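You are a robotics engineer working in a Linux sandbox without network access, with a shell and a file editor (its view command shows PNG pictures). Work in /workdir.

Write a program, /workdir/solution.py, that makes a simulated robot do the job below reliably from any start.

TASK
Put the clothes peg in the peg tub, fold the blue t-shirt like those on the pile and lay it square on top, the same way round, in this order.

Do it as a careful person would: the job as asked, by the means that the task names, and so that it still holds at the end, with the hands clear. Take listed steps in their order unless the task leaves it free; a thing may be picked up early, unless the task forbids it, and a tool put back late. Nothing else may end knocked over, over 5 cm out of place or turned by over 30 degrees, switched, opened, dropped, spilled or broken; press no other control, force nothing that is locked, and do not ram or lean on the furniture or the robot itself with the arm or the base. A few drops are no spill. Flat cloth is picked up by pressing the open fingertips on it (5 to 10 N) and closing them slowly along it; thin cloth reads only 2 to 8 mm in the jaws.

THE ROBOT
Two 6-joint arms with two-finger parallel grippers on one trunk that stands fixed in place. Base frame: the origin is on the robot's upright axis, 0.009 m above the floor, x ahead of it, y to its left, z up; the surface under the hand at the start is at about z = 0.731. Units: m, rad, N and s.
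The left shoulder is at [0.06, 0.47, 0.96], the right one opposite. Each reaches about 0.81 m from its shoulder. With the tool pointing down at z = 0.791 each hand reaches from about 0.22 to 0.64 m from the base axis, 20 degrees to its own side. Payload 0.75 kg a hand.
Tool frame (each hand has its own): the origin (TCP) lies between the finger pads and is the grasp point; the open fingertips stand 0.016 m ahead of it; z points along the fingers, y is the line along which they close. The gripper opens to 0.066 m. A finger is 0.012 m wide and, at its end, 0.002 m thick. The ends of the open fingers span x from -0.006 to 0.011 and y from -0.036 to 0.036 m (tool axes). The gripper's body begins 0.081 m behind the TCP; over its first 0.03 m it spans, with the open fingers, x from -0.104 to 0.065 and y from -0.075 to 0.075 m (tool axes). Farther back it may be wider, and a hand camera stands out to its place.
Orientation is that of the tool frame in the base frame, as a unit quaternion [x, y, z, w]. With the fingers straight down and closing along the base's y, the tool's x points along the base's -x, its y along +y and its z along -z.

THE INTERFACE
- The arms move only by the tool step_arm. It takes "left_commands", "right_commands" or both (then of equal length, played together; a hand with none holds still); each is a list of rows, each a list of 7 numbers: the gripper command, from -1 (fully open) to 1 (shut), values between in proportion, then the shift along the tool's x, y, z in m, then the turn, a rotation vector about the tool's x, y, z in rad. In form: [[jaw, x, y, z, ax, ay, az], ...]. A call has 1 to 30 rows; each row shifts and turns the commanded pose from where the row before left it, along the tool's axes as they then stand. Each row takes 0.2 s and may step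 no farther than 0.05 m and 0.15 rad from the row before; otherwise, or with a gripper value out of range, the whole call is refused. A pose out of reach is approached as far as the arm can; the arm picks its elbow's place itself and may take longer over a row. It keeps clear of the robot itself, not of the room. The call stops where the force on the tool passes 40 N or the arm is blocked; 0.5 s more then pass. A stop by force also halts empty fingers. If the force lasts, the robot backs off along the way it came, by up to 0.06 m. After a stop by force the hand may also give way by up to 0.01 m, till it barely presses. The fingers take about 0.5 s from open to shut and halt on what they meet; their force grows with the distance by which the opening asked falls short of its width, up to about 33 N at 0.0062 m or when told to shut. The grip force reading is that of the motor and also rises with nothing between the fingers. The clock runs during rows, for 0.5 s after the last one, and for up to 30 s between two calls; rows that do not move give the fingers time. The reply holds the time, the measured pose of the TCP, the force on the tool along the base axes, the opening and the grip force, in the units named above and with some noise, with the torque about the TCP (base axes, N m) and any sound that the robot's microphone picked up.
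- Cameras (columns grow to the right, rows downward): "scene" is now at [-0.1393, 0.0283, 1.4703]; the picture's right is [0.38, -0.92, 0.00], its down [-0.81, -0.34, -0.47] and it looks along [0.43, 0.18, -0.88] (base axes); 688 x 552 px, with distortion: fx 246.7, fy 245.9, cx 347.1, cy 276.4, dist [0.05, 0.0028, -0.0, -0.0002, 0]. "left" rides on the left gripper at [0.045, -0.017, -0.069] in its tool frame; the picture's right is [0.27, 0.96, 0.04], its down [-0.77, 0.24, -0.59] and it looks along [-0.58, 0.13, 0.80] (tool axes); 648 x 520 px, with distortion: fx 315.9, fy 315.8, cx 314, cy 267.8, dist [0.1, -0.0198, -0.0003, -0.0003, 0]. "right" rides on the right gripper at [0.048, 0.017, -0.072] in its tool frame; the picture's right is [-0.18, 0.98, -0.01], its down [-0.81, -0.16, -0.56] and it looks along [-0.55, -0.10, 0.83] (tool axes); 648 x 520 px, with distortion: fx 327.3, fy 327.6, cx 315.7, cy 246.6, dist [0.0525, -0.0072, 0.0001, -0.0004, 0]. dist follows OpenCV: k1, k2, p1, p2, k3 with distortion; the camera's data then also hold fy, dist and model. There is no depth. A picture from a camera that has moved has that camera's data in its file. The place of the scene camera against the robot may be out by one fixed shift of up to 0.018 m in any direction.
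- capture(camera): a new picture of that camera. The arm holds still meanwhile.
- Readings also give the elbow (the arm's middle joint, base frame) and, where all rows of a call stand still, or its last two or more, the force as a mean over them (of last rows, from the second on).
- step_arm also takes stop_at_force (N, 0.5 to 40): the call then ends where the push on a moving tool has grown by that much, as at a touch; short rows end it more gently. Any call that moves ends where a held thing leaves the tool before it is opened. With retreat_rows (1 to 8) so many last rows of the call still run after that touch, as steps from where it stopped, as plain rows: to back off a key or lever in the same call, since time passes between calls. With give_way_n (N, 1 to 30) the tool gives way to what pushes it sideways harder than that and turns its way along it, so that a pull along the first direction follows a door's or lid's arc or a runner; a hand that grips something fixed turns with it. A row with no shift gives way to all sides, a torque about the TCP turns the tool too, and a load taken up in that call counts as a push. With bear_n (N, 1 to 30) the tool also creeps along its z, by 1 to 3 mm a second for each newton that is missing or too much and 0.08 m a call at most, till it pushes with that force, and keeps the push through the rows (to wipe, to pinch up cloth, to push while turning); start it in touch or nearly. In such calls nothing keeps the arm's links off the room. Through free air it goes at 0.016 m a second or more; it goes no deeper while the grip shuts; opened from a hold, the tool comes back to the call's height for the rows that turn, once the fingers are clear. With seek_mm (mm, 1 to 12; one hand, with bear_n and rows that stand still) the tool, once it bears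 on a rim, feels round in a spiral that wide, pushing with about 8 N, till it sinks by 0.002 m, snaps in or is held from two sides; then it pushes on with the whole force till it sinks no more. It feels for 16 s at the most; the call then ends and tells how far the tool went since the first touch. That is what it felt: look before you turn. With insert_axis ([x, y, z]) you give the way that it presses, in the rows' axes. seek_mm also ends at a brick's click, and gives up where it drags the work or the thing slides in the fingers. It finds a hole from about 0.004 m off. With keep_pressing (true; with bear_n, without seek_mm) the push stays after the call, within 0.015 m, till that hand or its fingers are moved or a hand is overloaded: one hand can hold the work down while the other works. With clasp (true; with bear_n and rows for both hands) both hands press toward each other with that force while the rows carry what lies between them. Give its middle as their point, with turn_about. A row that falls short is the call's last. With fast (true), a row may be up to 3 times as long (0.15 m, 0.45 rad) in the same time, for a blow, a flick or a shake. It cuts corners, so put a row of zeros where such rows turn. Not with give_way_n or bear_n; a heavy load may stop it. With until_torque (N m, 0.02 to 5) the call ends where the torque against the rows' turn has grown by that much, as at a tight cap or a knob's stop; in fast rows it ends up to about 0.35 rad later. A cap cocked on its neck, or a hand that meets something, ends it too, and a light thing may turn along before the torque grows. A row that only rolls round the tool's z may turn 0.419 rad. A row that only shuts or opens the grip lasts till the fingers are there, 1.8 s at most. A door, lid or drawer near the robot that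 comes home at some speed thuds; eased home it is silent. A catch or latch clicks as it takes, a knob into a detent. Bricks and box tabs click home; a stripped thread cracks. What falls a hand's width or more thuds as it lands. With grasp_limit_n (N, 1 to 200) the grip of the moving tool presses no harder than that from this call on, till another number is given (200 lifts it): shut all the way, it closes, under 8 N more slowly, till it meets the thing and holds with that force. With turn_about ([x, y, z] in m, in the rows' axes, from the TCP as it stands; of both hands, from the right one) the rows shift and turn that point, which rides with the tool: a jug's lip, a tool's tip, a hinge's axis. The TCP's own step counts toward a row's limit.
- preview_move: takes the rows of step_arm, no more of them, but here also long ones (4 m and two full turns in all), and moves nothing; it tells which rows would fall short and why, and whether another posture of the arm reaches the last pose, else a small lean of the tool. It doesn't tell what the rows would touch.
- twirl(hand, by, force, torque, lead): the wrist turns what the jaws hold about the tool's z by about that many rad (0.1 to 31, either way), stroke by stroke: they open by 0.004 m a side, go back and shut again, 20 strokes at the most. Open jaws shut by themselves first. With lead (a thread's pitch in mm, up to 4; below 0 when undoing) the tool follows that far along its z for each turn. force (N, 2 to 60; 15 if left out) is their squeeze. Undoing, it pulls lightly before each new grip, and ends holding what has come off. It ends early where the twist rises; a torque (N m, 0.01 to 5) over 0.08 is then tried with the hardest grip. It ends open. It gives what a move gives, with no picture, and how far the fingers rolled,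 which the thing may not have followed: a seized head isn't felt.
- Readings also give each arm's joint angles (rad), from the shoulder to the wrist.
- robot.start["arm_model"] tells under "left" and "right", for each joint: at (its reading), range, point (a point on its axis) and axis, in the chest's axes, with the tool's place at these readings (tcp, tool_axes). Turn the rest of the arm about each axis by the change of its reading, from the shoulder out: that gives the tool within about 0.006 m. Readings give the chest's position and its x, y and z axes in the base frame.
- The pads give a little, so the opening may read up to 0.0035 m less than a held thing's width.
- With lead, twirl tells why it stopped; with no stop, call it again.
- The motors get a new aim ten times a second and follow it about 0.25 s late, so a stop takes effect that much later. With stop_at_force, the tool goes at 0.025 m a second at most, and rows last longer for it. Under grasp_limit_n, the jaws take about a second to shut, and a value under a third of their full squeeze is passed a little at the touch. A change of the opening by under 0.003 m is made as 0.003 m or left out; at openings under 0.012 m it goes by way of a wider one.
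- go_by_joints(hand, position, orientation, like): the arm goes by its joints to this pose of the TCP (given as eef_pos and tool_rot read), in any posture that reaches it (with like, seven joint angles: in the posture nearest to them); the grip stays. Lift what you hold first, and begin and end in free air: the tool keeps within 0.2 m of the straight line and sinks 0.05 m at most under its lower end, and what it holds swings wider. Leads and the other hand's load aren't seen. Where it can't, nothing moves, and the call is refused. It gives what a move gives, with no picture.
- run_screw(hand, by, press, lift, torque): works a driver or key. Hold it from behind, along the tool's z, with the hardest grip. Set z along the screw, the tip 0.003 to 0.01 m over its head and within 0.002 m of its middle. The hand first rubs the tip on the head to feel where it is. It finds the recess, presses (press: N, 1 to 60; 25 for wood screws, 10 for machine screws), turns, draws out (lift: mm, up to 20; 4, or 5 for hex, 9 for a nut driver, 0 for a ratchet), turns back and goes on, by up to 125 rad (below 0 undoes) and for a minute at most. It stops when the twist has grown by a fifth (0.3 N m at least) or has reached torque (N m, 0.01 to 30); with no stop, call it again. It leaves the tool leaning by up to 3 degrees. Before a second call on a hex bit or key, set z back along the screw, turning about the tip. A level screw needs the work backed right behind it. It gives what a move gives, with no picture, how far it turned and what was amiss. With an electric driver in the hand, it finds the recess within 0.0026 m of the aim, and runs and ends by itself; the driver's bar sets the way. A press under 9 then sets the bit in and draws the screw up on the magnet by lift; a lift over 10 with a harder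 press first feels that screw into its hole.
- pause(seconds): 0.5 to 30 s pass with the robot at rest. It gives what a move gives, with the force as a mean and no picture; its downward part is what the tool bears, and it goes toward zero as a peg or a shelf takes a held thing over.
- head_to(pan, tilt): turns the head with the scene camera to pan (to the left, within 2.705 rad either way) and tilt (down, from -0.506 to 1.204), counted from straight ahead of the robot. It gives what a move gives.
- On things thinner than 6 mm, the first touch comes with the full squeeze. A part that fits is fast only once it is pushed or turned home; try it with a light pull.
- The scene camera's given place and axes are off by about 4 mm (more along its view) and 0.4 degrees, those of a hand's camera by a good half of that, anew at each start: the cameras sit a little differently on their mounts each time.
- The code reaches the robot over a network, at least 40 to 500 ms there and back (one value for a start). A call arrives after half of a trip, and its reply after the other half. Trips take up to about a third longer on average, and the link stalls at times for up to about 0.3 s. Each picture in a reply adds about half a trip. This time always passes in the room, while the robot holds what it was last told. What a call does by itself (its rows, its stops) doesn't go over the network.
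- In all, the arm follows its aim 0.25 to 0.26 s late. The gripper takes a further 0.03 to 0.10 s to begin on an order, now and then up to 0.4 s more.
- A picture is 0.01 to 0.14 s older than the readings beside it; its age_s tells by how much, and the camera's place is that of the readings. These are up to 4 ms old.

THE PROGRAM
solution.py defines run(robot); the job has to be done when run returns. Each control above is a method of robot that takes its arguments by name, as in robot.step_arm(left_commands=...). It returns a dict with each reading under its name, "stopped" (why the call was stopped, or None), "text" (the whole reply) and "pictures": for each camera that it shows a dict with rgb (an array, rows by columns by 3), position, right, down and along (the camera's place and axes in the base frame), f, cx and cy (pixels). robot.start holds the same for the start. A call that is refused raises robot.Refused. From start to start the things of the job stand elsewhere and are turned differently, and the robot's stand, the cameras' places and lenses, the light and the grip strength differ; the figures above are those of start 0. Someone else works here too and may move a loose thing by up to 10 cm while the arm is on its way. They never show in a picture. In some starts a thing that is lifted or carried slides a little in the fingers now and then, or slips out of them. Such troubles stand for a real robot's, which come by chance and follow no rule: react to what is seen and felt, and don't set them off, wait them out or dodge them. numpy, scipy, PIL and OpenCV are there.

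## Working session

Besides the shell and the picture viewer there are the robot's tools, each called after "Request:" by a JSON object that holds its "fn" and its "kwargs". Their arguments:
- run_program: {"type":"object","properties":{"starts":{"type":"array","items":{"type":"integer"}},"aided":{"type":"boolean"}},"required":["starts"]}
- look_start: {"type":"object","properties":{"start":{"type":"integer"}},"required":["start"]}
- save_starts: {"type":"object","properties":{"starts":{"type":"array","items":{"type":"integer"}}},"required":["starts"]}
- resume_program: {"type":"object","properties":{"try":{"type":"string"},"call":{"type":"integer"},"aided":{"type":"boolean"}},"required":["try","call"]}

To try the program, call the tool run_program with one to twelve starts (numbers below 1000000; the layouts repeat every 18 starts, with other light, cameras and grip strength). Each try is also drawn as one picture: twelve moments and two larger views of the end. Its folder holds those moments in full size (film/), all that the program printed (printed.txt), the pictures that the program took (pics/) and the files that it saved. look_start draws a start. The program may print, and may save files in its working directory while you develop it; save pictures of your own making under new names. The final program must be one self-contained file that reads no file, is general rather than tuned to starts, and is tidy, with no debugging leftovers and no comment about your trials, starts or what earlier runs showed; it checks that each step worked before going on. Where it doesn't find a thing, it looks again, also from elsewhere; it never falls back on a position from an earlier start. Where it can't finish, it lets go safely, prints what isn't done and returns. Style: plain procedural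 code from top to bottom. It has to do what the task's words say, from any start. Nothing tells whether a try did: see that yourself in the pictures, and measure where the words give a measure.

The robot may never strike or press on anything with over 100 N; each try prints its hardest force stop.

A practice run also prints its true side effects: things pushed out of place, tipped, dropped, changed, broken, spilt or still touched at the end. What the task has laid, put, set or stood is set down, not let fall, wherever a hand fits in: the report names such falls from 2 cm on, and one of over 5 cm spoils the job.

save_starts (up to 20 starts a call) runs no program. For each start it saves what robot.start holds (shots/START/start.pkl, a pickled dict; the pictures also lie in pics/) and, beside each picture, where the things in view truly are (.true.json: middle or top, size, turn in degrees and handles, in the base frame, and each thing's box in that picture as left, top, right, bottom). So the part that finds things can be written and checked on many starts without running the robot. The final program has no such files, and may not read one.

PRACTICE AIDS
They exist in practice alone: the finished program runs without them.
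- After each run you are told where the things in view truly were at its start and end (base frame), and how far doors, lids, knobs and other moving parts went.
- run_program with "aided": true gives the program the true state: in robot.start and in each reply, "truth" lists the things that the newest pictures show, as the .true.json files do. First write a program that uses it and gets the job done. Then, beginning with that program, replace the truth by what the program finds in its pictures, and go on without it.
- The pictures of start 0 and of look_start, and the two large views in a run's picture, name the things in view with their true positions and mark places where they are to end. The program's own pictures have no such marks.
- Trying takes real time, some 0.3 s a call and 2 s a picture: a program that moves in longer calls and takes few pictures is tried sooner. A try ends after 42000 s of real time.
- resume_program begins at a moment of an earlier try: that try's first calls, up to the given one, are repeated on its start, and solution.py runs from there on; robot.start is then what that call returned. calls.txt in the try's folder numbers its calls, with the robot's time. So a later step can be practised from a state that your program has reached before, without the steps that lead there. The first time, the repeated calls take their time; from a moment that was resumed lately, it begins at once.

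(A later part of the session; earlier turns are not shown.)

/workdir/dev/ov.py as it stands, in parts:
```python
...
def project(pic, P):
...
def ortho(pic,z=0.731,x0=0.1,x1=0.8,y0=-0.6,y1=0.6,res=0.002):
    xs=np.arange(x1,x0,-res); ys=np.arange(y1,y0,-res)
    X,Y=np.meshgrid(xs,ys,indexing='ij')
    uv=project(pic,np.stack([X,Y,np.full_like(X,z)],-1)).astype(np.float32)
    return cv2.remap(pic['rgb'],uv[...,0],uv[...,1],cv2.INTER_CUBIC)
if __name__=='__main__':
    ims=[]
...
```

View /workdir/dev/ov0.png

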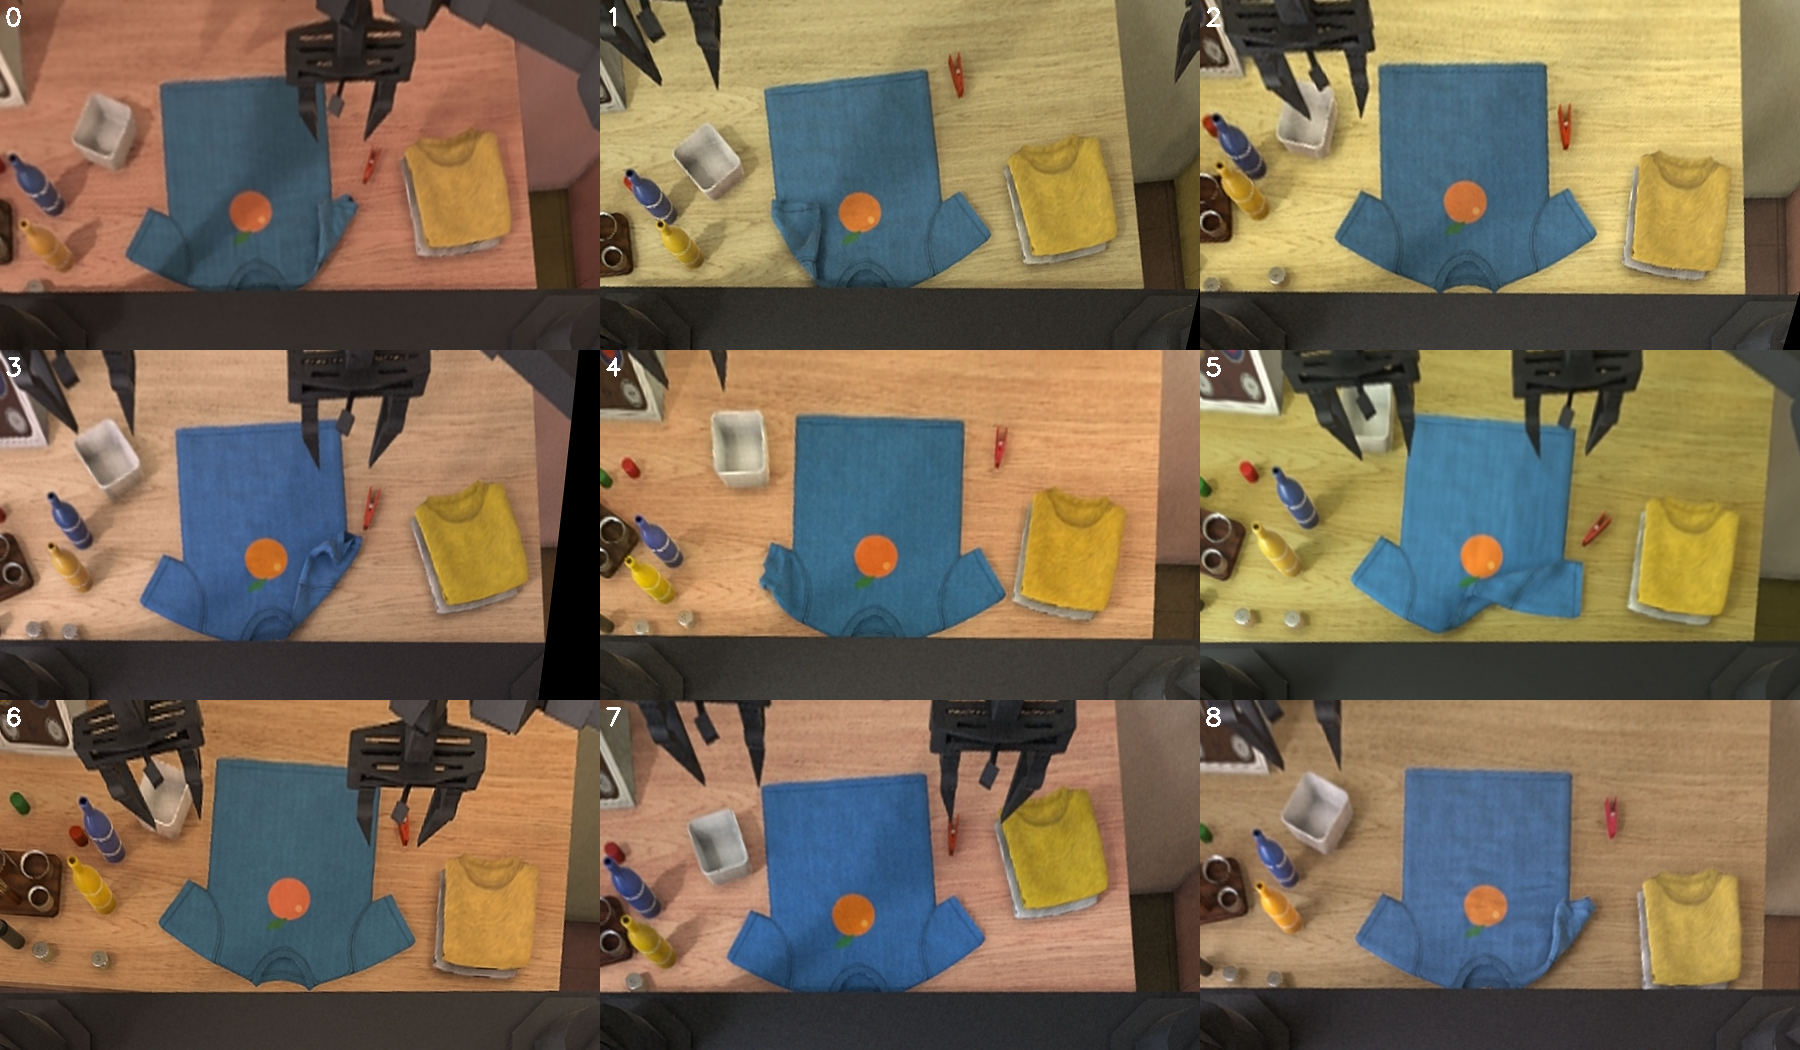

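View /workdir/dev/ov1.png

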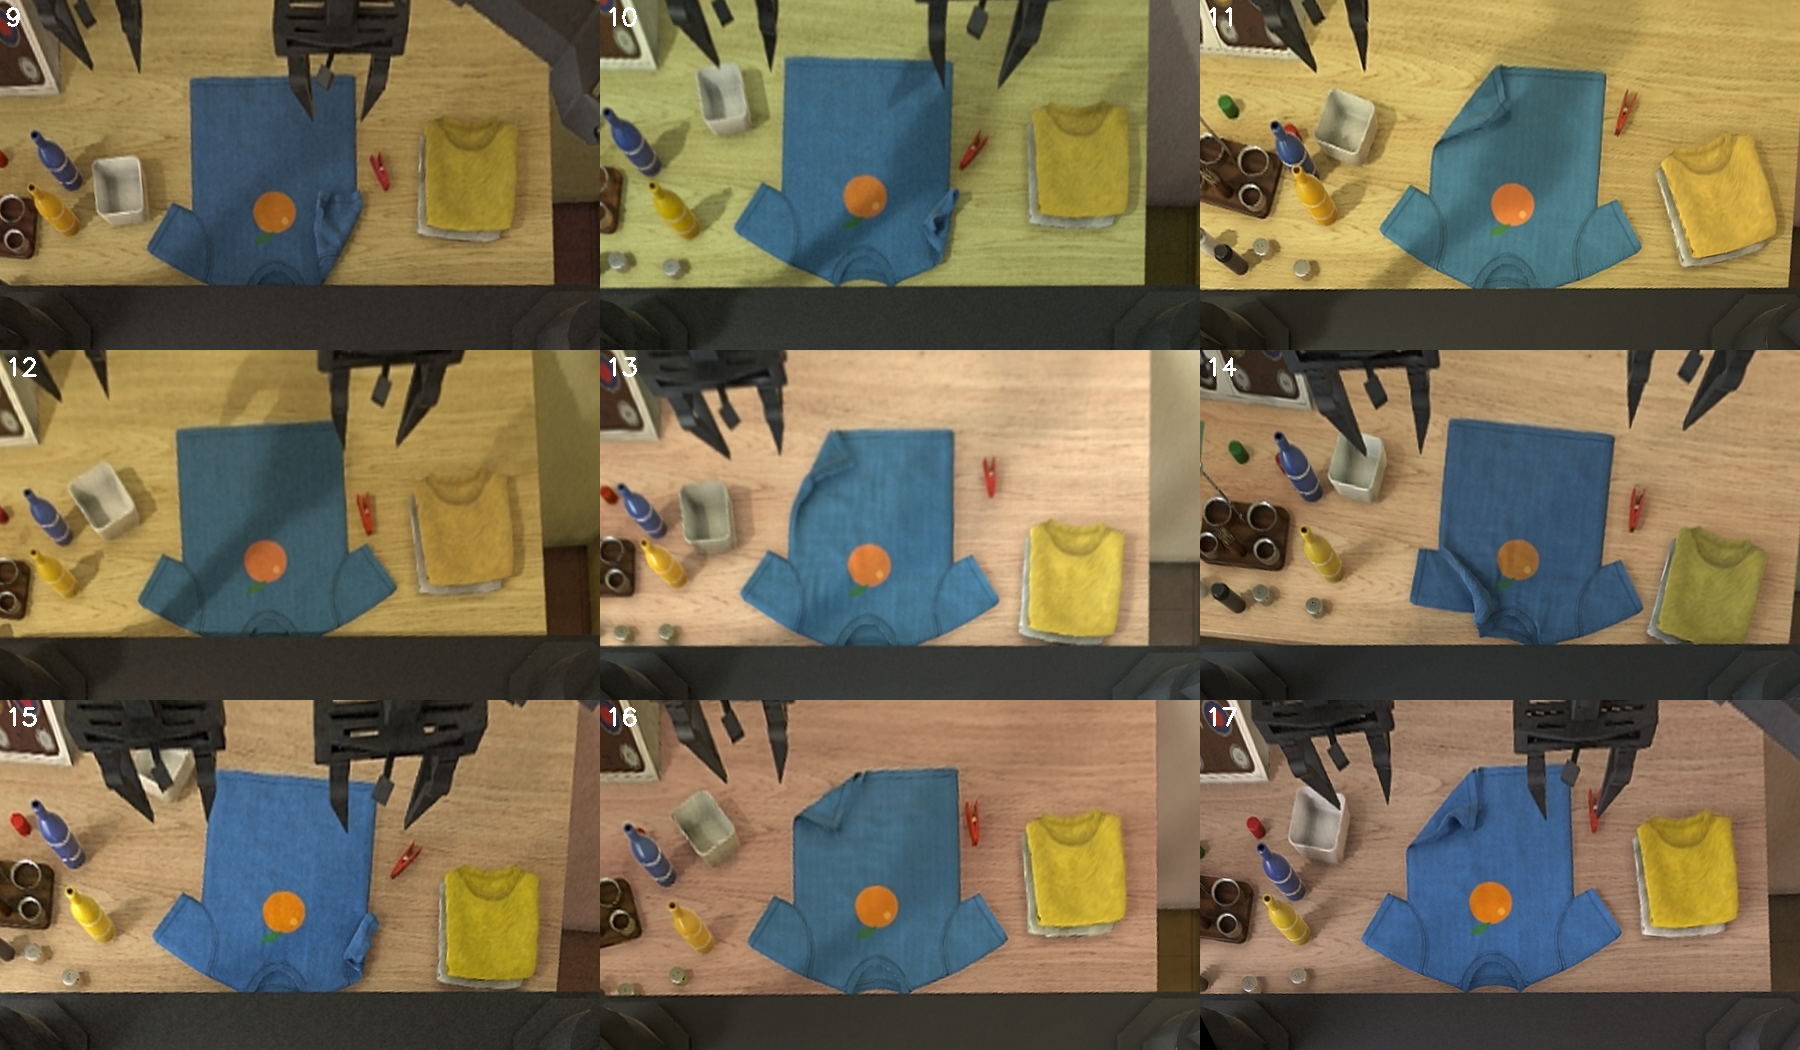

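Request:
{"fn": "look_start", "kwargs": {"start": 2}}

```text
time_s: 0.0
left_eef_pos: [0.3492, 0.2292, 0.9991]
left_tool_rot: [0.002, 1.0, 0.007, -0.008]
left_ft_force: [-0.2, 0.0, -0.2]
left_moment: [-0.03, -0.01, 0.02]
left_gripper_width: 0.066
left_grip_force: 0.0
left_joint angles: [0.695, 0.087, 0.0, 1.667, 0.0, 1.41, 0.691]
left_elbow: [0.1258, 0.4151, 1.254]
right_eef_pos: [0.3646, -0.6639, 0.9601]
right_tool_rot: [0.002, 1.0, 0.007, -0.011]
right_ft_force: [1.0, 0.0, -0.3]
right_moment: [-0.03, 0.05, -0.05]
right_gripper_width: 0.066
right_grip_force: 0.0
right_joint angles: [-0.565, 0.075, 0.0, 1.817, -0.002, 1.276, -0.562]
right_elbow: [0.1289, -0.514, 1.255]
chest position: [0.0001, 0.0, 0.9599]
chest axes: [[1.0, -0.0002, 0.0], [0.0002, 1.0, 0.0], [0.0, 0.0, 1.0]]
head pan, tilt: [0.36, 0.869]
pictures: runs/002_start2/pics/000_scene.png, runs/002_start2/pics/000_right.png, runs/002_start2/pics/000_left.png
```

```bash
cd /workdir; python3 -c "
import cv2,numpy as np
a=cv2.imread('shots/2/pics/000_scene.png')
b=cv2.imread('runs/002_start2/pics/000_scene.png')
c=cv2.imread('shots/15/pics/000_right.png');d=cv2.imread('shots/14/pics/000_right.png')
z=cv2.resize(a[230:400,300:570],(1296,816),interpolation=cv2.INTER_CUBIC)
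cv2.imwrite('dev/t.png',np.vstack([z,np.hstack([c,d])]))
"
```

```text
(no output)
```

View /workdir/dev/t.png

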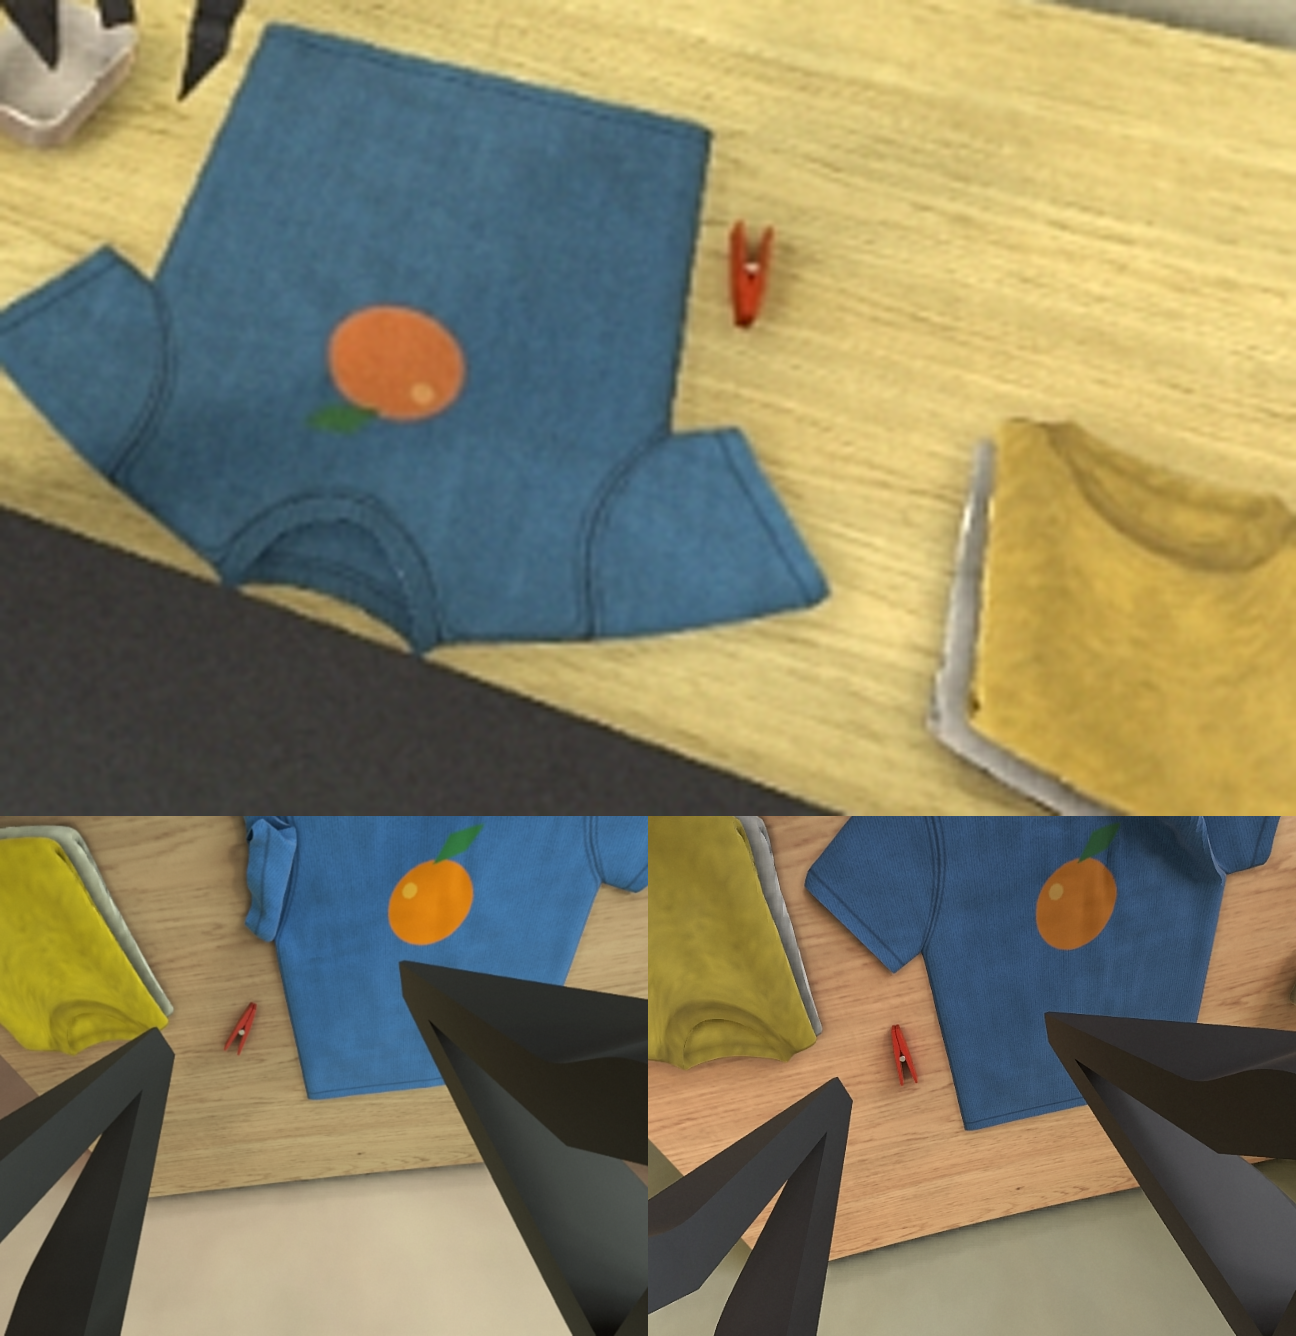

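```bash
cd /workdir; cat > dev/lib0.py <<'E'
import numpy as np, cv2, time, pickle
from scipy.spatial.transform import Rotation as Rot

S = {}

def note(r):
    S['r'] = r
    return r

def pose(h):
    r = S['r']
    return np.array(r[h + '_eef_pos']), Rot.from_quat(r[h + '_tool_rot'])

def down(yaw=0.0, lean=0.0, lean_dir=0.0):
    R = Rot.from_euler('z', yaw) * Rot.from_quat([0, 1, 0, 0])
    ax = np.array([np.sin(lean_dir), -np.cos(lean_dir), 0])
    return Rot.from_rotvec(ax * lean) * R

def rows_to(p0, R0, p1, R1, jaw, step=0.04, n=None):
    rv = (R0.inv() * R1).as_rotvec()
    if n is None:
        n = int(max(1, np.ceil(np.linalg.norm(p1 - p0) / step), np.ceil(np.linalg.norm(rv) / 0.13)))
    rows = []
    R = R0
    for i in range(n):
        rows.append([float(jaw)] + list(map(float, R.inv().apply((p1 - p0) / n))) + list(map(float, rv / n)))
        R = R * Rot.from_rotvec(rv / n)
    return rows

def show(tag, h):
    r = S['r']
    print(tag, 't', r['time_s'], h, r[h + '_eef_pos'], r[h + '_tool_rot'], 'F', r[h + '_ft_force'], 'w', r[h + '_gripper_width'], r[h + '_grip_force'], r['stopped'], 'wall %.1f' % (time.time() - S['t0']))

def go(robot, h, p, R, jaw, step=0.04, **kw):
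    p0, R0 = pose(h)
    rows = rows_to(p0, R0, np.array(p, float), R, jaw, step)
    for i in range(0, len(rows), 30):
        note(robot.step_arm(**{h + '_commands': rows[i:i + 30]}, **kw))
    show('go %s' % np.round(p, 3), h)
E
cat dev/lib0.py > solution.py; cat >> solution.py <<'E'

def run(robot):
    S['t0'] = time.time()
    note(robot.start)
    print(dir(robot))
    h='right'
    go(robot,'left',[0.35,0.5,1.0],down(),-1)
    print(S['r'].keys(), S['r']['pictures'].keys()); print(S['r']['text'])
    go(robot,h,[0.30,-0.04,0.80],down(),-1)
    for i in range(3):
        note(robot.step_arm(right_commands=[[-1,0,0,0,0,0,0]])); show('zero',h)
    for i in range(2):
        note(robot.step_arm(right_commands=[[-1,0,0,0.01,0,0,0]])); show('dz',h)
    for i in range(2):
        note(robot.step_arm(right_commands=[[-1,0,0,-0.01,0,0,0]])); show('-dz',h)
    go(robot,h,[0.30,-0.04,0.765],down(),-1)
    note(robot.step_arm(right_commands=[[-1,0,0,0,0,0,0]]*10,bear_n=7)); show('bear',h); print(S['r']['text'])
    robot.capture(camera='right')
    note(robot.step_arm(right_commands=[[j,0,0,0,0,0,0] for j in np.linspace(-0.8,1,10)],bear_n=7)); show('close',h); print(S['r']['text'])
    robot.capture(camera='right')
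    go(robot,h,[0.30,-0.04,0.80],down(),1,0.02)
    robot.capture(camera='right');robot.capture(camera='scene')
    go(robot,h,[0.38,-0.02,0.92],down(),1,0.02)
    robot.capture(camera='right');robot.capture(camera='scene')
    go(robot,h,[0.52,0.0,0.88],down(0,0.5,0.8),1,0.02)
    r=robot.capture(camera='scene'); print(r.keys(), r['text'], r.get('truth'))
    go(robot,h,[0.55,0.02,0.78],down(0,0.7,0.8),1,0.02)
    note(robot.step_arm(right_commands=[[-1,0,0,0,0,0,0]]*2))
    go(robot,h,[0.35,-0.4,0.98],down(),-1)
    r=robot.capture(camera='scene')
E
```

```text
(no output)
```

Request:
{"fn": "run_program", "kwargs": {"starts": [2], "aided": true}}

```text
start 2: the program ran to its end; ended at 33 s after 26 calls; force stops 0; side effects: none; picture: runs/003_start2/film.png
truly, at the start (base frame, m): clothes peg middle [0.546, -0.133, 0.743], turned 3.0 degrees; peg tub top [0.541, 0.366, 0.739], turned -102.0 degrees; blue t-shirt middle [0.438, 0.065, 0.737], its own corners (two of the hem, then the upper outer ends) [[0.673, -0.096, 0.737], [0.666, 0.236, 0.737], [0.318, 0.315, 0.738], [0.328, -0.189, 0.738]], the middle of its top edge [0.235, 0.061, 0.737], 100% lying open; oil bottle middle [0.385, 0.476, 0.79], turned -104.0 degrees; shaker cap middle [0.246, 0.43, 0.745], turned -131.0 degrees; peg tub middle [0.541, 0.366, 0.754], turned -102.0 degrees; vinegar bottle middle [0.465, 0.481, 0.79], turned -73.0 degrees; folded yellow t-shirt middle [0.37, -0.349, 0.766], turned -97.0 degrees; folded white t-shirt middle [0.368, -0.352, 0.745], turned -100.0 degrees; shaker cap middle [0.225, 0.555, 0.745], turned -72.0 degrees
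truly, at the end (base frame, m): clothes peg middle [0.546, -0.133, 0.743], turned 3.0 degrees; peg tub top [0.541, 0.366, 0.739], turned -102.0 degrees; blue t-shirt middle [0.509, 0.051, 0.746], its own corners (two of the hem, then the upper outer ends) [[0.663, -0.107, 0.737], [0.619, 0.223, 0.738], [0.283, 0.093, 0.738], [0.496, 0.04, 0.751]], the middle of its top edge [0.508, -0.025, 0.763], 55% lying open; folded yellow t-shirt middle [0.37, -0.349, 0.766], turned -97.0 degrees; oil bottle middle [0.385, 0.476, 0.79], turned -104.0 degrees; folded white t-shirt middle [0.368, -0.352, 0.745], turned -100.0 degrees; vinegar bottle middle [0.465, 0.481, 0.79], turned -73.0 degrees; cruet stand middle [0.378, 0.609, 0.809], turned -89.0 degrees; pepper shaker middle [0.256, 0.617, 0.763], turned -100.0 degrees; shaker cap middle [0.246, 0.43, 0.745], turned -131.0 degrees; shaker cap middle [0.225, 0.555, 0.745], turned -72.0 degrees; red cap middle [0.538, 0.557, 0.746], turned -97.0 degrees; salt shaker middle [0.232, 0.678, 0.763], turned -50.0 degrees; green cap middle [0.527, 0.627, 0.746], turned -91.0 degrees; peg tub middle [0.541, 0.366, 0.754], turned -102.0 degrees
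.016], 'yaw': 3.0, 'tilt': 0, 'foot_top_z': [0.735, 0.751]}, {'name': 'peg tub', 'top': [0.541, 0.366, 0.739], 'size': [0.076, 0.104], 'yaw': -102.0}, {'name': 'blue t-shirt', 'centre': [0.499, 0.047, 0.768], 'corners': [[0.533, -0.118, 0.738], [0.669, -0.101, 0.737], [0.618, 0.228, 0.738], [0.274, 0.103, 0.738]], 'top_z': 0.888, 'own_corners': [[0.669, -0.101, 0.737], [0.618, 0.228, 0.738], [0.28, 0.092, 0.738], [0.493, 0.037, 0.769]], 'lies_open': 0.57, 'neck': [0.473, -0.024, 0.785]}, {'name': 'oil bottle', 'centre': [0.385, 0.476, 0.79], 'size': [0.048, 0.048, 0.111], 'yaw': -104.0, 'tilt': 0, 'foot_top_z': [0.735, 0.846]}, {'name': 'vinegar bottle', 'centre': [0.465, 0.481, 0.79], 'size': [0.048, 0.048, 0.111], 'yaw': -73.0, 'tilt': 0, 'foot_top_z': [0.735, 0.846]}, {'name': 'cruet stand', 'centre': [0.378, 0.609, 0.809], 'size': [0.169, 0.127, 0.148], 'yaw': -89.0, 'tilt': 0, 'foot_top_z': [0.735, 0.882]}, {'name': 'pepper shaker', 'centre': [0.256, 0.617, 0.763], 'size': [0.034, 0.034, 0.056], 'yaw': -100.0, 'tilt': 0, 'foot_top_z': [0.735, 0.791]}, {'name': 'shaker cap', 'centre': [0.246, 0.43, 0.745], 'size': [0.034, 0.034, 0.02], 'yaw': -131.0, 'tilt': 0, 'foot_top_z': [0.735, 0.754]}, {'name': 'shaker cap', 'centre': [0.225, 0.555, 0.745], 'size': [0.034, 0.034, 0.02], 'yaw': -72.0, 'tilt': 0, 'foot_top_z': [0.735, 0.754]}, {'name': 'red cap', 'centre': [0.538, 0.557, 0.746], 'size': [0.028, 0.028, 0.022], 'yaw': -97.0, 'tilt': 0, 'foot_top_z': [0.735, 0.757]}, {'name': 'salt shaker', 'centre': [0.232, 0.678, 0.763], 'size': [0.034, 0.034, 0.056], 'yaw': -50.0, 'tilt': 0, 'foot_top_z': [0.735, 0.791]}, {'name': 'green cap', 'centre': [0.527, 0.627, 0.746], 'size': [0.028, 0.028, 0.022], 'yaw': -91.0, 'tilt': 0, 'foot_top_z': [0.735, 0.757]}, {'name': 'peg tub',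 'centre': [0.541, 0.366, 0.754], 'size': [0.09, 0.119, 0.037], 'yaw': -102.0, 'tilt': 0, 'foot_top_z': [0.735, 0.772]}, {'name': 'folded yellow t-shirt', 'centre': [0.37, -0.349, 0.766], 'size': [0.189, 0.229, 0.021], 'yaw': -97.0, 'tilt': 0, 'foot_top_z': [0.756, 0.776]}, {'name': 'folded white t-shirt', 'centre': [0.368, -0.352, 0.745], 'size': [0.189, 0.229, 0.021], 'yaw': -100.0, 'tilt': 0, 'foot_top_z': [0.732, 0.757]}]
go [0.55 0.02 0.78] t 28.7 right [0.5526, 0.0232, 0.7805] [-0.001, 0.939, 0.248, 0.238] F [-3.8, -2.9, 1.4] w 0.0034 29.3 None wall 119.1
go [ 0.35 -0.4   0.98] t 33.3 right [0.351, -0.4, 0.976] [0.004, 1.0, 0.01, 0.003] F [3.1, -0.3, 0.2] w 0.066 0.0 None wall 146.3
```

```bash
cd /workdir; cut -c1-420 runs/003_start2/printed.txt | grep -v -E '^(chest|head|left_|right_)'; ls runs/003_start2 runs/003_start2/*/; cut -c1-200 runs/003_start2/calls.txt | head -8
```

```text
['Refused', '__class__', '__copy__', '__deepcopy__', '__delattr__', '__dict__', '__dir__', '__doc__', '__eq__', '__firstlineno__', '__format__', '__ge__', '__getattr__', '__getattribute__', '__getstate__', '__gt__', '__hash__', '__init__', '__init_subclass__', '__le__', '__lt__', '__module__', '__ne__', '__new__', '__reduce__', '__reduce_ex__', '__repr__', '__setattr__', '__sizeof__', '__static_attributes__', '__str_
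go [0.35 0.5  1.  ] t 2.0 left [0.3505, 0.4989, 0.9989] [-0.003, 1.0, -0.007, -0.002] F [1.5, 0.6, 0.3] w 0.066 0.1 None wall 1.2
dict_keys(['stopped', 'text', 'time_s', 'left_eef_pos', 'left_tool_rot', 'left_ft_force', 'left_moment', 'left_gripper_width', 'left_grip_force', 'left_joint angles', 'left_elbow', 'right_eef_pos', 'right_tool_rot', 'right_ft_force', 'right_moment', 'right_gripper_width', 'right_grip_force', 'right_joint angles', 'right_elbow', "left joints allow a turn about the tool's z of", 'chest position', 'chest axes', 'head pa
time_s: 2.0
left joints allow a turn about the tool's z of: [2.793, -3.142]
go [ 0.3  -0.04  0.8 ] t 6.0 right [0.3015, -0.0493, 0.79] [-0.001, 1.0, -0.012, 0.003] F [-1.8, -1.9, 0.1] w 0.066 0.0 None wall 3.6
zero t 6.8 right [0.3019, -0.049, 0.79] [0.0, 1.0, -0.015, 0.003] F [-2.6, -2.4, 1.0] w 0.066 0.0 None wall 4.4
zero t 7.6 right [0.3019, -0.049, 0.79] [0.0, 1.0, -0.015, 0.003] F [-1.5, -2.7, 1.1] w 0.066 0.0 None wall 4.9
zero t 8.3 right [0.3019, -0.049, 0.79] [0.0, 1.0, -0.015, 0.003] F [-1.4, -2.3, 0.5] w 0.066 0.1 None wall 5.4
dz t 9.1 right [0.3021, -0.0485, 0.7819] [0.0, 1.0, -0.015, 0.003] F [-1.9, -1.8, 1.3] w 0.066 0.1 None wall 5.8
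dz t 9.9 right [0.3028, -0.0476, 0.7726] [0.0, 1.0, -0.013, 0.003] F [-0.7, -1.7, 0.4] w 0.066 0.0 None wall 6.3
-dz t 10.7 right [0.3008, -0.0505, 0.7726] [0.0, 1.0, -0.021, -0.001] F [0.0, -0.4, -0.3] w 0.066 0.0 None wall 6.8
-dz t 11.5 right [0.2999, -0.0527, 0.7778] [0.0, 1.0, -0.026, -0.004] F [0.7, -0.3, -1.7] w 0.066 0.0 None wall 7.2
go [ 0.3   -0.04   0.765] t 12.3 right [0.305, -0.0381, 0.7793] [0.003, 1.0, 0.006, 0.008] F [-2.0, -2.9, 0.6] w 0.066 0.0 None wall 7.9
bear t 14.9 right [0.307, -0.0345, 0.7524] [0.003, 1.0, 0.01, 0.01] F [-2.3, -4.2, 6.6] w 0.066 0.0 None wall 15.2
time_s: 14.9
right joints allow a turn about the tool's z of: [1.92, -4.014]
close t 20.2 right [0.3079, -0.0285, 0.7523] [0.001, 1.0, 0.021, 0.014] F [-1.0, -1.0, 9.6] w 0.0034 29.3 None wall 54.3
time_s: 20.2
right joints allow a turn about the tool's z of: [1.92, -4.014]
go [ 0.3  -0.04  0.8 ] t 21.6 right [0.2967, -0.0463, 0.7802] [0.001, 1.0, -0.017, -0.01] F [1.1, 1.6, -1.4] w 0.0034 29.2 None wall 65.9
go [ 0.38 -0.02  0.92] t 24.2 right [0.3767, -0.0203, 0.9312] [-0.003, 1.0, 0.005, 0.002] F [-2.2, -4.4, -0.8] w 0.0034 29.5 None wall 86.5
go [0.52 0.   0.88] t 26.7 right [0.5178, 0.0, 0.8786] [0.003, 0.97, 0.175, 0.166] F [-2.9, -2.6, 0.2] w 0.0034 29.2 None wall 103.7
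dict_keys(['stopped', 'text', 'taken', 'truth', 'pictures']) taken [{'name': 'clothes peg', 'centre': [0.546, -0.133, 0.743], 'size': [0.079, 0.022, 0.016], 'yaw': 3.0, 'tilt': 0, 'foot_top_z': [0.735, 0.751]}, {'name': 'peg tub', 'top': [0.541, 0.366, 0.739], 'size': [0.076, 0.104], 'yaw': -102.0}, {'name': 'blue t-shirt', 'centre': [0.499, 0.047, 0.768], 'corners': [[0.533, -0.118, 0.738], [0.669, -0.101, 0.737], [
go [0.55 0.02 0.78] t 28.7 right [0.5526, 0.0232, 0.7805] [-0.001, 0.939, 0.248, 0.238] F [-3.8, -2.9, 1.4] w 0.0034 29.3 None wall 119.1
go [ 0.35 -0.4   0.98] t 33.3 right [0.351, -0.4, 0.976] [0.004, 1.0, 0.01, 0.003] F [3.1, -0.3, 0.2] w 0.066 0.0 None wall 146.3
runs/003_start2:
calls.txt
film
film.png
pics
printed.txt
solution.py

runs/003_start2/film/:
00_0s.png
01_6s.png
02_11s.png
03_11s.png
04_20s.png
05_22s.png
06_24s.png
07_27s.png
08_33s.png
09_33s.png
10_33s.png
11_33s.png

runs/003_start2/pics/:
000_left.json
000_left.png
000_right.json
000_right.png
000_scene.json
000_scene.png
014_right.json
014_right.png
017_right.json
017_right.png
019_right.json
019_right.png
020_scene.json
020_scene.png
022_right.json
022_right.png
023_scene.json
023_scene.png
025_scene.json
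025_scene.png
030_scene.json
030_scene.png
1 2.0 s step_arm
2 6.0 s step_arm
3 6.8 s step_arm
4 7.6 s step_arm
5 8.3 s step_arm
6 9.1 s step_arm
7 9.9 s step_arm
8 10.7 s step_arm
```

View /workdir/runs/003_start2/film.png

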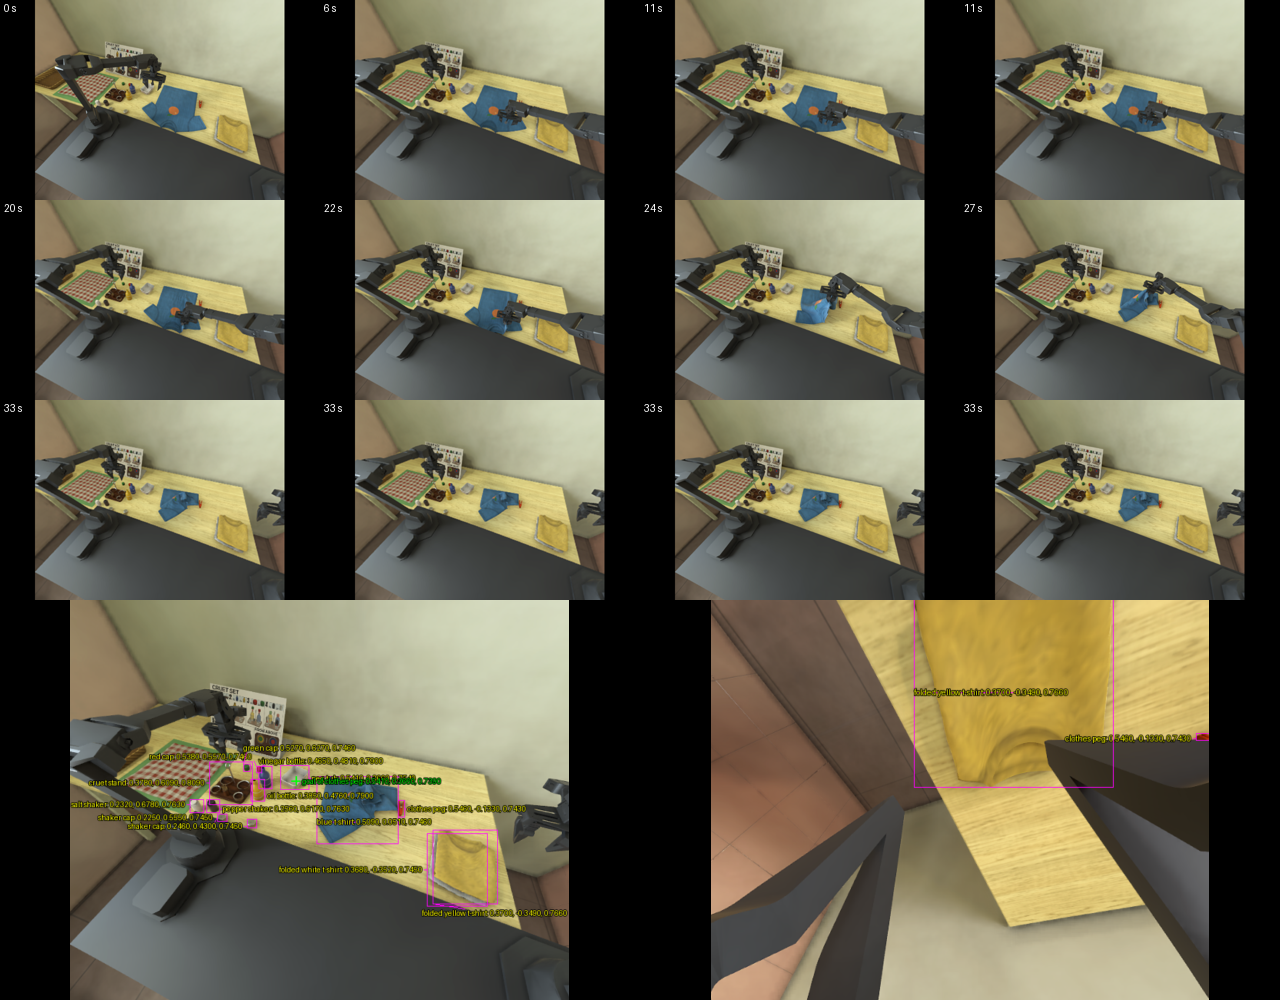

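```bash
cd /workdir; cat > dev/view.py <<'E'
"""usage: view.py RUNDIR [names...]  -> dev/t.png ; scene pics are drawn top-down (x up, y left), hand pics as they are"""
import sys, json, glob, os, numpy as np, cv2
sys.path.insert(0,'/workdir/dev')
from ov import ortho, project
def load(path):
    d=json.load(open(path[:-4]+'.json'))
    d={k:(np.array(v) if isinstance(v,list) else v) for k,v in d.items()}
    d['rgb']=cv2.imread(path)[...,::-1].copy()
    return d
def tile(path,W,raw=False,z=0.738,box=(0.15,0.75,-0.52,0.43)):
    p=load(path); H=int(W*(box[1]-box[0])/(box[3]-box[2]))
    if 'scene' in path and not raw:
        res=(box[3]-box[2])/W
        im=ortho(p,z,box[0],box[1],box[2],box[3],res)
        im=cv2.resize(im,(W,H))
        for x in np.arange(0.2,0.8,0.1):
            for y in np.arange(-0.6,0.61,0.1):
                cv2.circle(im,(int(round((box[3]-y)/res)),int(round((box[1]-x)/res))),2 if abs(y)<1e-6 else 1,(255,255,255) if abs(x-0.4)>1e-6 else (255,0,0),-1)
    elif 'scene' in path:
        uv=project(p,np.array([[0.42,-0.03,0.82]]))[0]
        w=290;h=int(w*H/W); M=np.array([[W/w,0,W/2-uv[0]*W/w],[0,W/w,H/2-uv[1]*W/w]])
        im=cv2.warpAffine(p['rgb'],M,(W,H),flags=cv2.INTER_CUBIC)
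    else:
        im=np.zeros((H,W,3),np.uint8); w=int(H*648/520); im[:,:min(w,W)]=cv2.resize(p['rgb'][::-1,::-1],(w,H),interpolation=cv2.INTER_AREA)[:,:W]
    cv2.putText(im,path.split('/')[-3][-9:]+' '+os.path.basename(path)[:-4],(4,14),0,0.45,(255,255,255),1)
    return im
def grid(ims,cols,out='/workdir/dev/t.png'):
    while len(ims)%cols: ims.append(np.zeros_like(ims[0]))
    cv2.imwrite(out,np.vstack([np.hstack(ims[i:i+cols]) for i in range(0,len(ims),cols)])[...,::-1])
if __name__=='__main__':
    a=sys.argv[1:]; W=int(os.environ.get('W',520)); cols=int(os.environ.get('C',3))
    box=eval(os.environ.get('B','(0.15,0.75,-0.52,0.43)'))
    ims=[]; run=None
    for i,x in enumerate(a):
        if os.path.isdir(x):
            run=x
            if i+1==len(a) or os.path.isdir(a[i+1]):
                ims+=[tile(f,W,bool(os.environ.get('RAW')),box=box) for f in sorted(glob.glob(run+'/pics/*_'+os.environ.get('K','*')+'.png')) if '000_' not in f]
        elif x.startswith('-'):
            ims.append(tile(sorted(glob.glob(run+'/pics/*_scene.png'))[int(x)],W,box=box))
        else:
            ims.append(tile(glob.glob(run+'/pics/%03d_*.png'%int(x.rstrip('r')))[0],W,x.endswith('r'),box=box))
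    grid(ims,cols)
E
python3 dev/view.py runs/003_start2 14 17 22 23r 25r 30
```

```text
(no output)
```

View /workdir/dev/t.png

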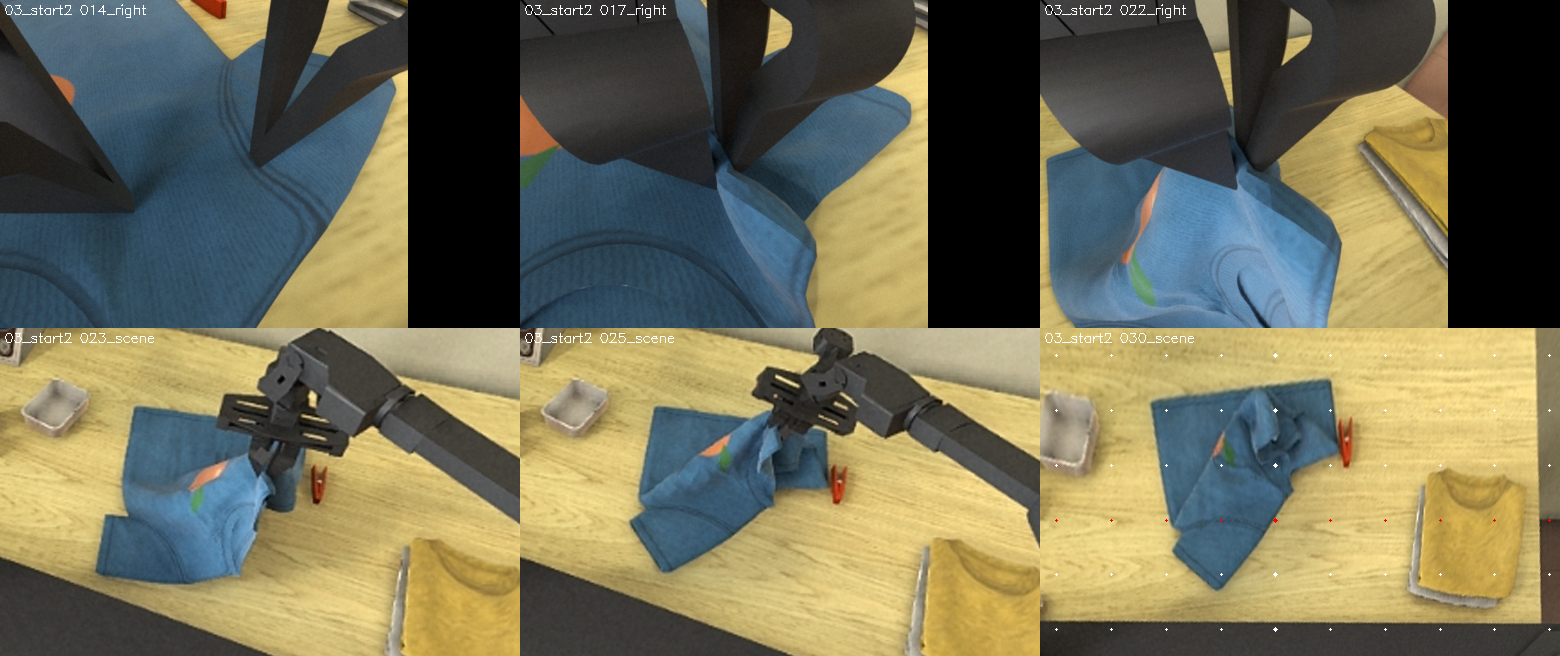

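```bash
cd /workdir; which gcc g++ cc clang tcc rustc go as ld; python3 -V; python3 -m pip list 2>/dev/null | head -40
cat dev/lib0.py > solution.py; cat >> solution.py <<'E'

def run(robot):
    S['t0'] = time.time()
    note(robot.start)
    print('wall0', time.time()%10000)
    h='right'
    sh=[t for t in robot.start['truth'] if t['name']=='blue t-shirt'][0]
    n=np.array(sh['neck'])
    robot.head_to(pan=0.0,tilt=0.95)
    go(robot,'left',[0.35,0.5,1.0],down(),-1)
    if abs(n[1]-0.061)<0.003:
        print(robot.preview_move(right_commands=[[-1,0,0,0,0,0,0]]))
        print(robot.preview_move(right_commands=[[-1,-0.3,0,0,0,0,0],[-1,-0.3,0,0,0,0,0]])['text'])
        go(robot,h,[0.30,-0.04,0.85],down(),-1)
        print(robot.preview_move(right_commands=[[-1,0,0,0,0,0,0]])['text'])
        for d in ([0,0,.05],[0,0,-.05],[0,0,-.05],[0,0,.05],[.05,0,0],[-.05,0,0],[-.05,0,0],[.05,0,0],[0,.05,0],[0,-.05,0],[0,-.05,0],[0,.05,0]):
            note(robot.step_arm(right_commands=[[-1]+[x/2 for x in d]+[0,0,0]]*2)); show(str(d),h); print('     ',S['r']['right_joint angles'])
        for i in range(6):
            note(robot.step_arm(right_commands=[[-1,0,0,-0.004,0,0,0]])); show('up4',h)
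        for i in range(6):
            note(robot.step_arm(right_commands=[[-1,0,0,0.004,0,0,0]])); show('dn4',h)
        return
    R=down(np.pi/2,0.2,1.2)
    go(robot,h,[n[0]+0.005,n[1],0.80],R,-0.5)
    note(robot.step_arm(right_commands=[[-0.5,0,0,0,0,0,0]]*10,bear_n=7)); show('bear',h)
    robot.capture(camera='right')
    note(robot.step_arm(right_commands=[[j,0,0,0,0,0,0] for j in np.linspace(0,1,3)],bear_n=7)); show('close',h)
    robot.capture(camera='right')
    go(robot,h,[n[0]+0.06,n[1],0.90],R,1,0.04)
    go(robot,h,[n[0]+0.2,n[1],0.96],down(1.4,0.5,1.0),1,0.04)
    robot.capture(camera='scene')
    go(robot,h,[n[0]+0.33,n[1],0.85],down(1.2,0.9,0.8),1,0.04)
    robot.capture(camera='scene')
    print('wall1', time.time()%10000)
E
```

```text
Python 3.13.15
which: no gcc in (/usr/local/sbin:/usr/local/bin:/usr/sbin:/usr/bin:/sbin:/bin)
which: no g++ in (/usr/local/sbin:/usr/local/bin:/usr/sbin:/usr/bin:/sbin:/bin)
which: no cc in (/usr/local/sbin:/usr/local/bin:/usr/sbin:/usr/bin:/sbin:/bin)
which: no clang in (/usr/local/sbin:/usr/local/bin:/usr/sbin:/usr/bin:/sbin:/bin)
which: no tcc in (/usr/local/sbin:/usr/local/bin:/usr/sbin:/usr/bin:/sbin:/bin)
which: no rustc in (/usr/local/sbin:/usr/local/bin:/usr/sbin:/usr/bin:/sbin:/bin)
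which: no go in (/usr/local/sbin:/usr/local/bin:/usr/sbin:/usr/bin:/sbin:/bin)
which: no as in (/usr/local/sbin:/usr/local/bin:/usr/sbin:/usr/bin:/sbin:/bin)
which: no ld in (/usr/local/sbin:/usr/local/bin:/usr/sbin:/usr/bin:/sbin:/bin)
```

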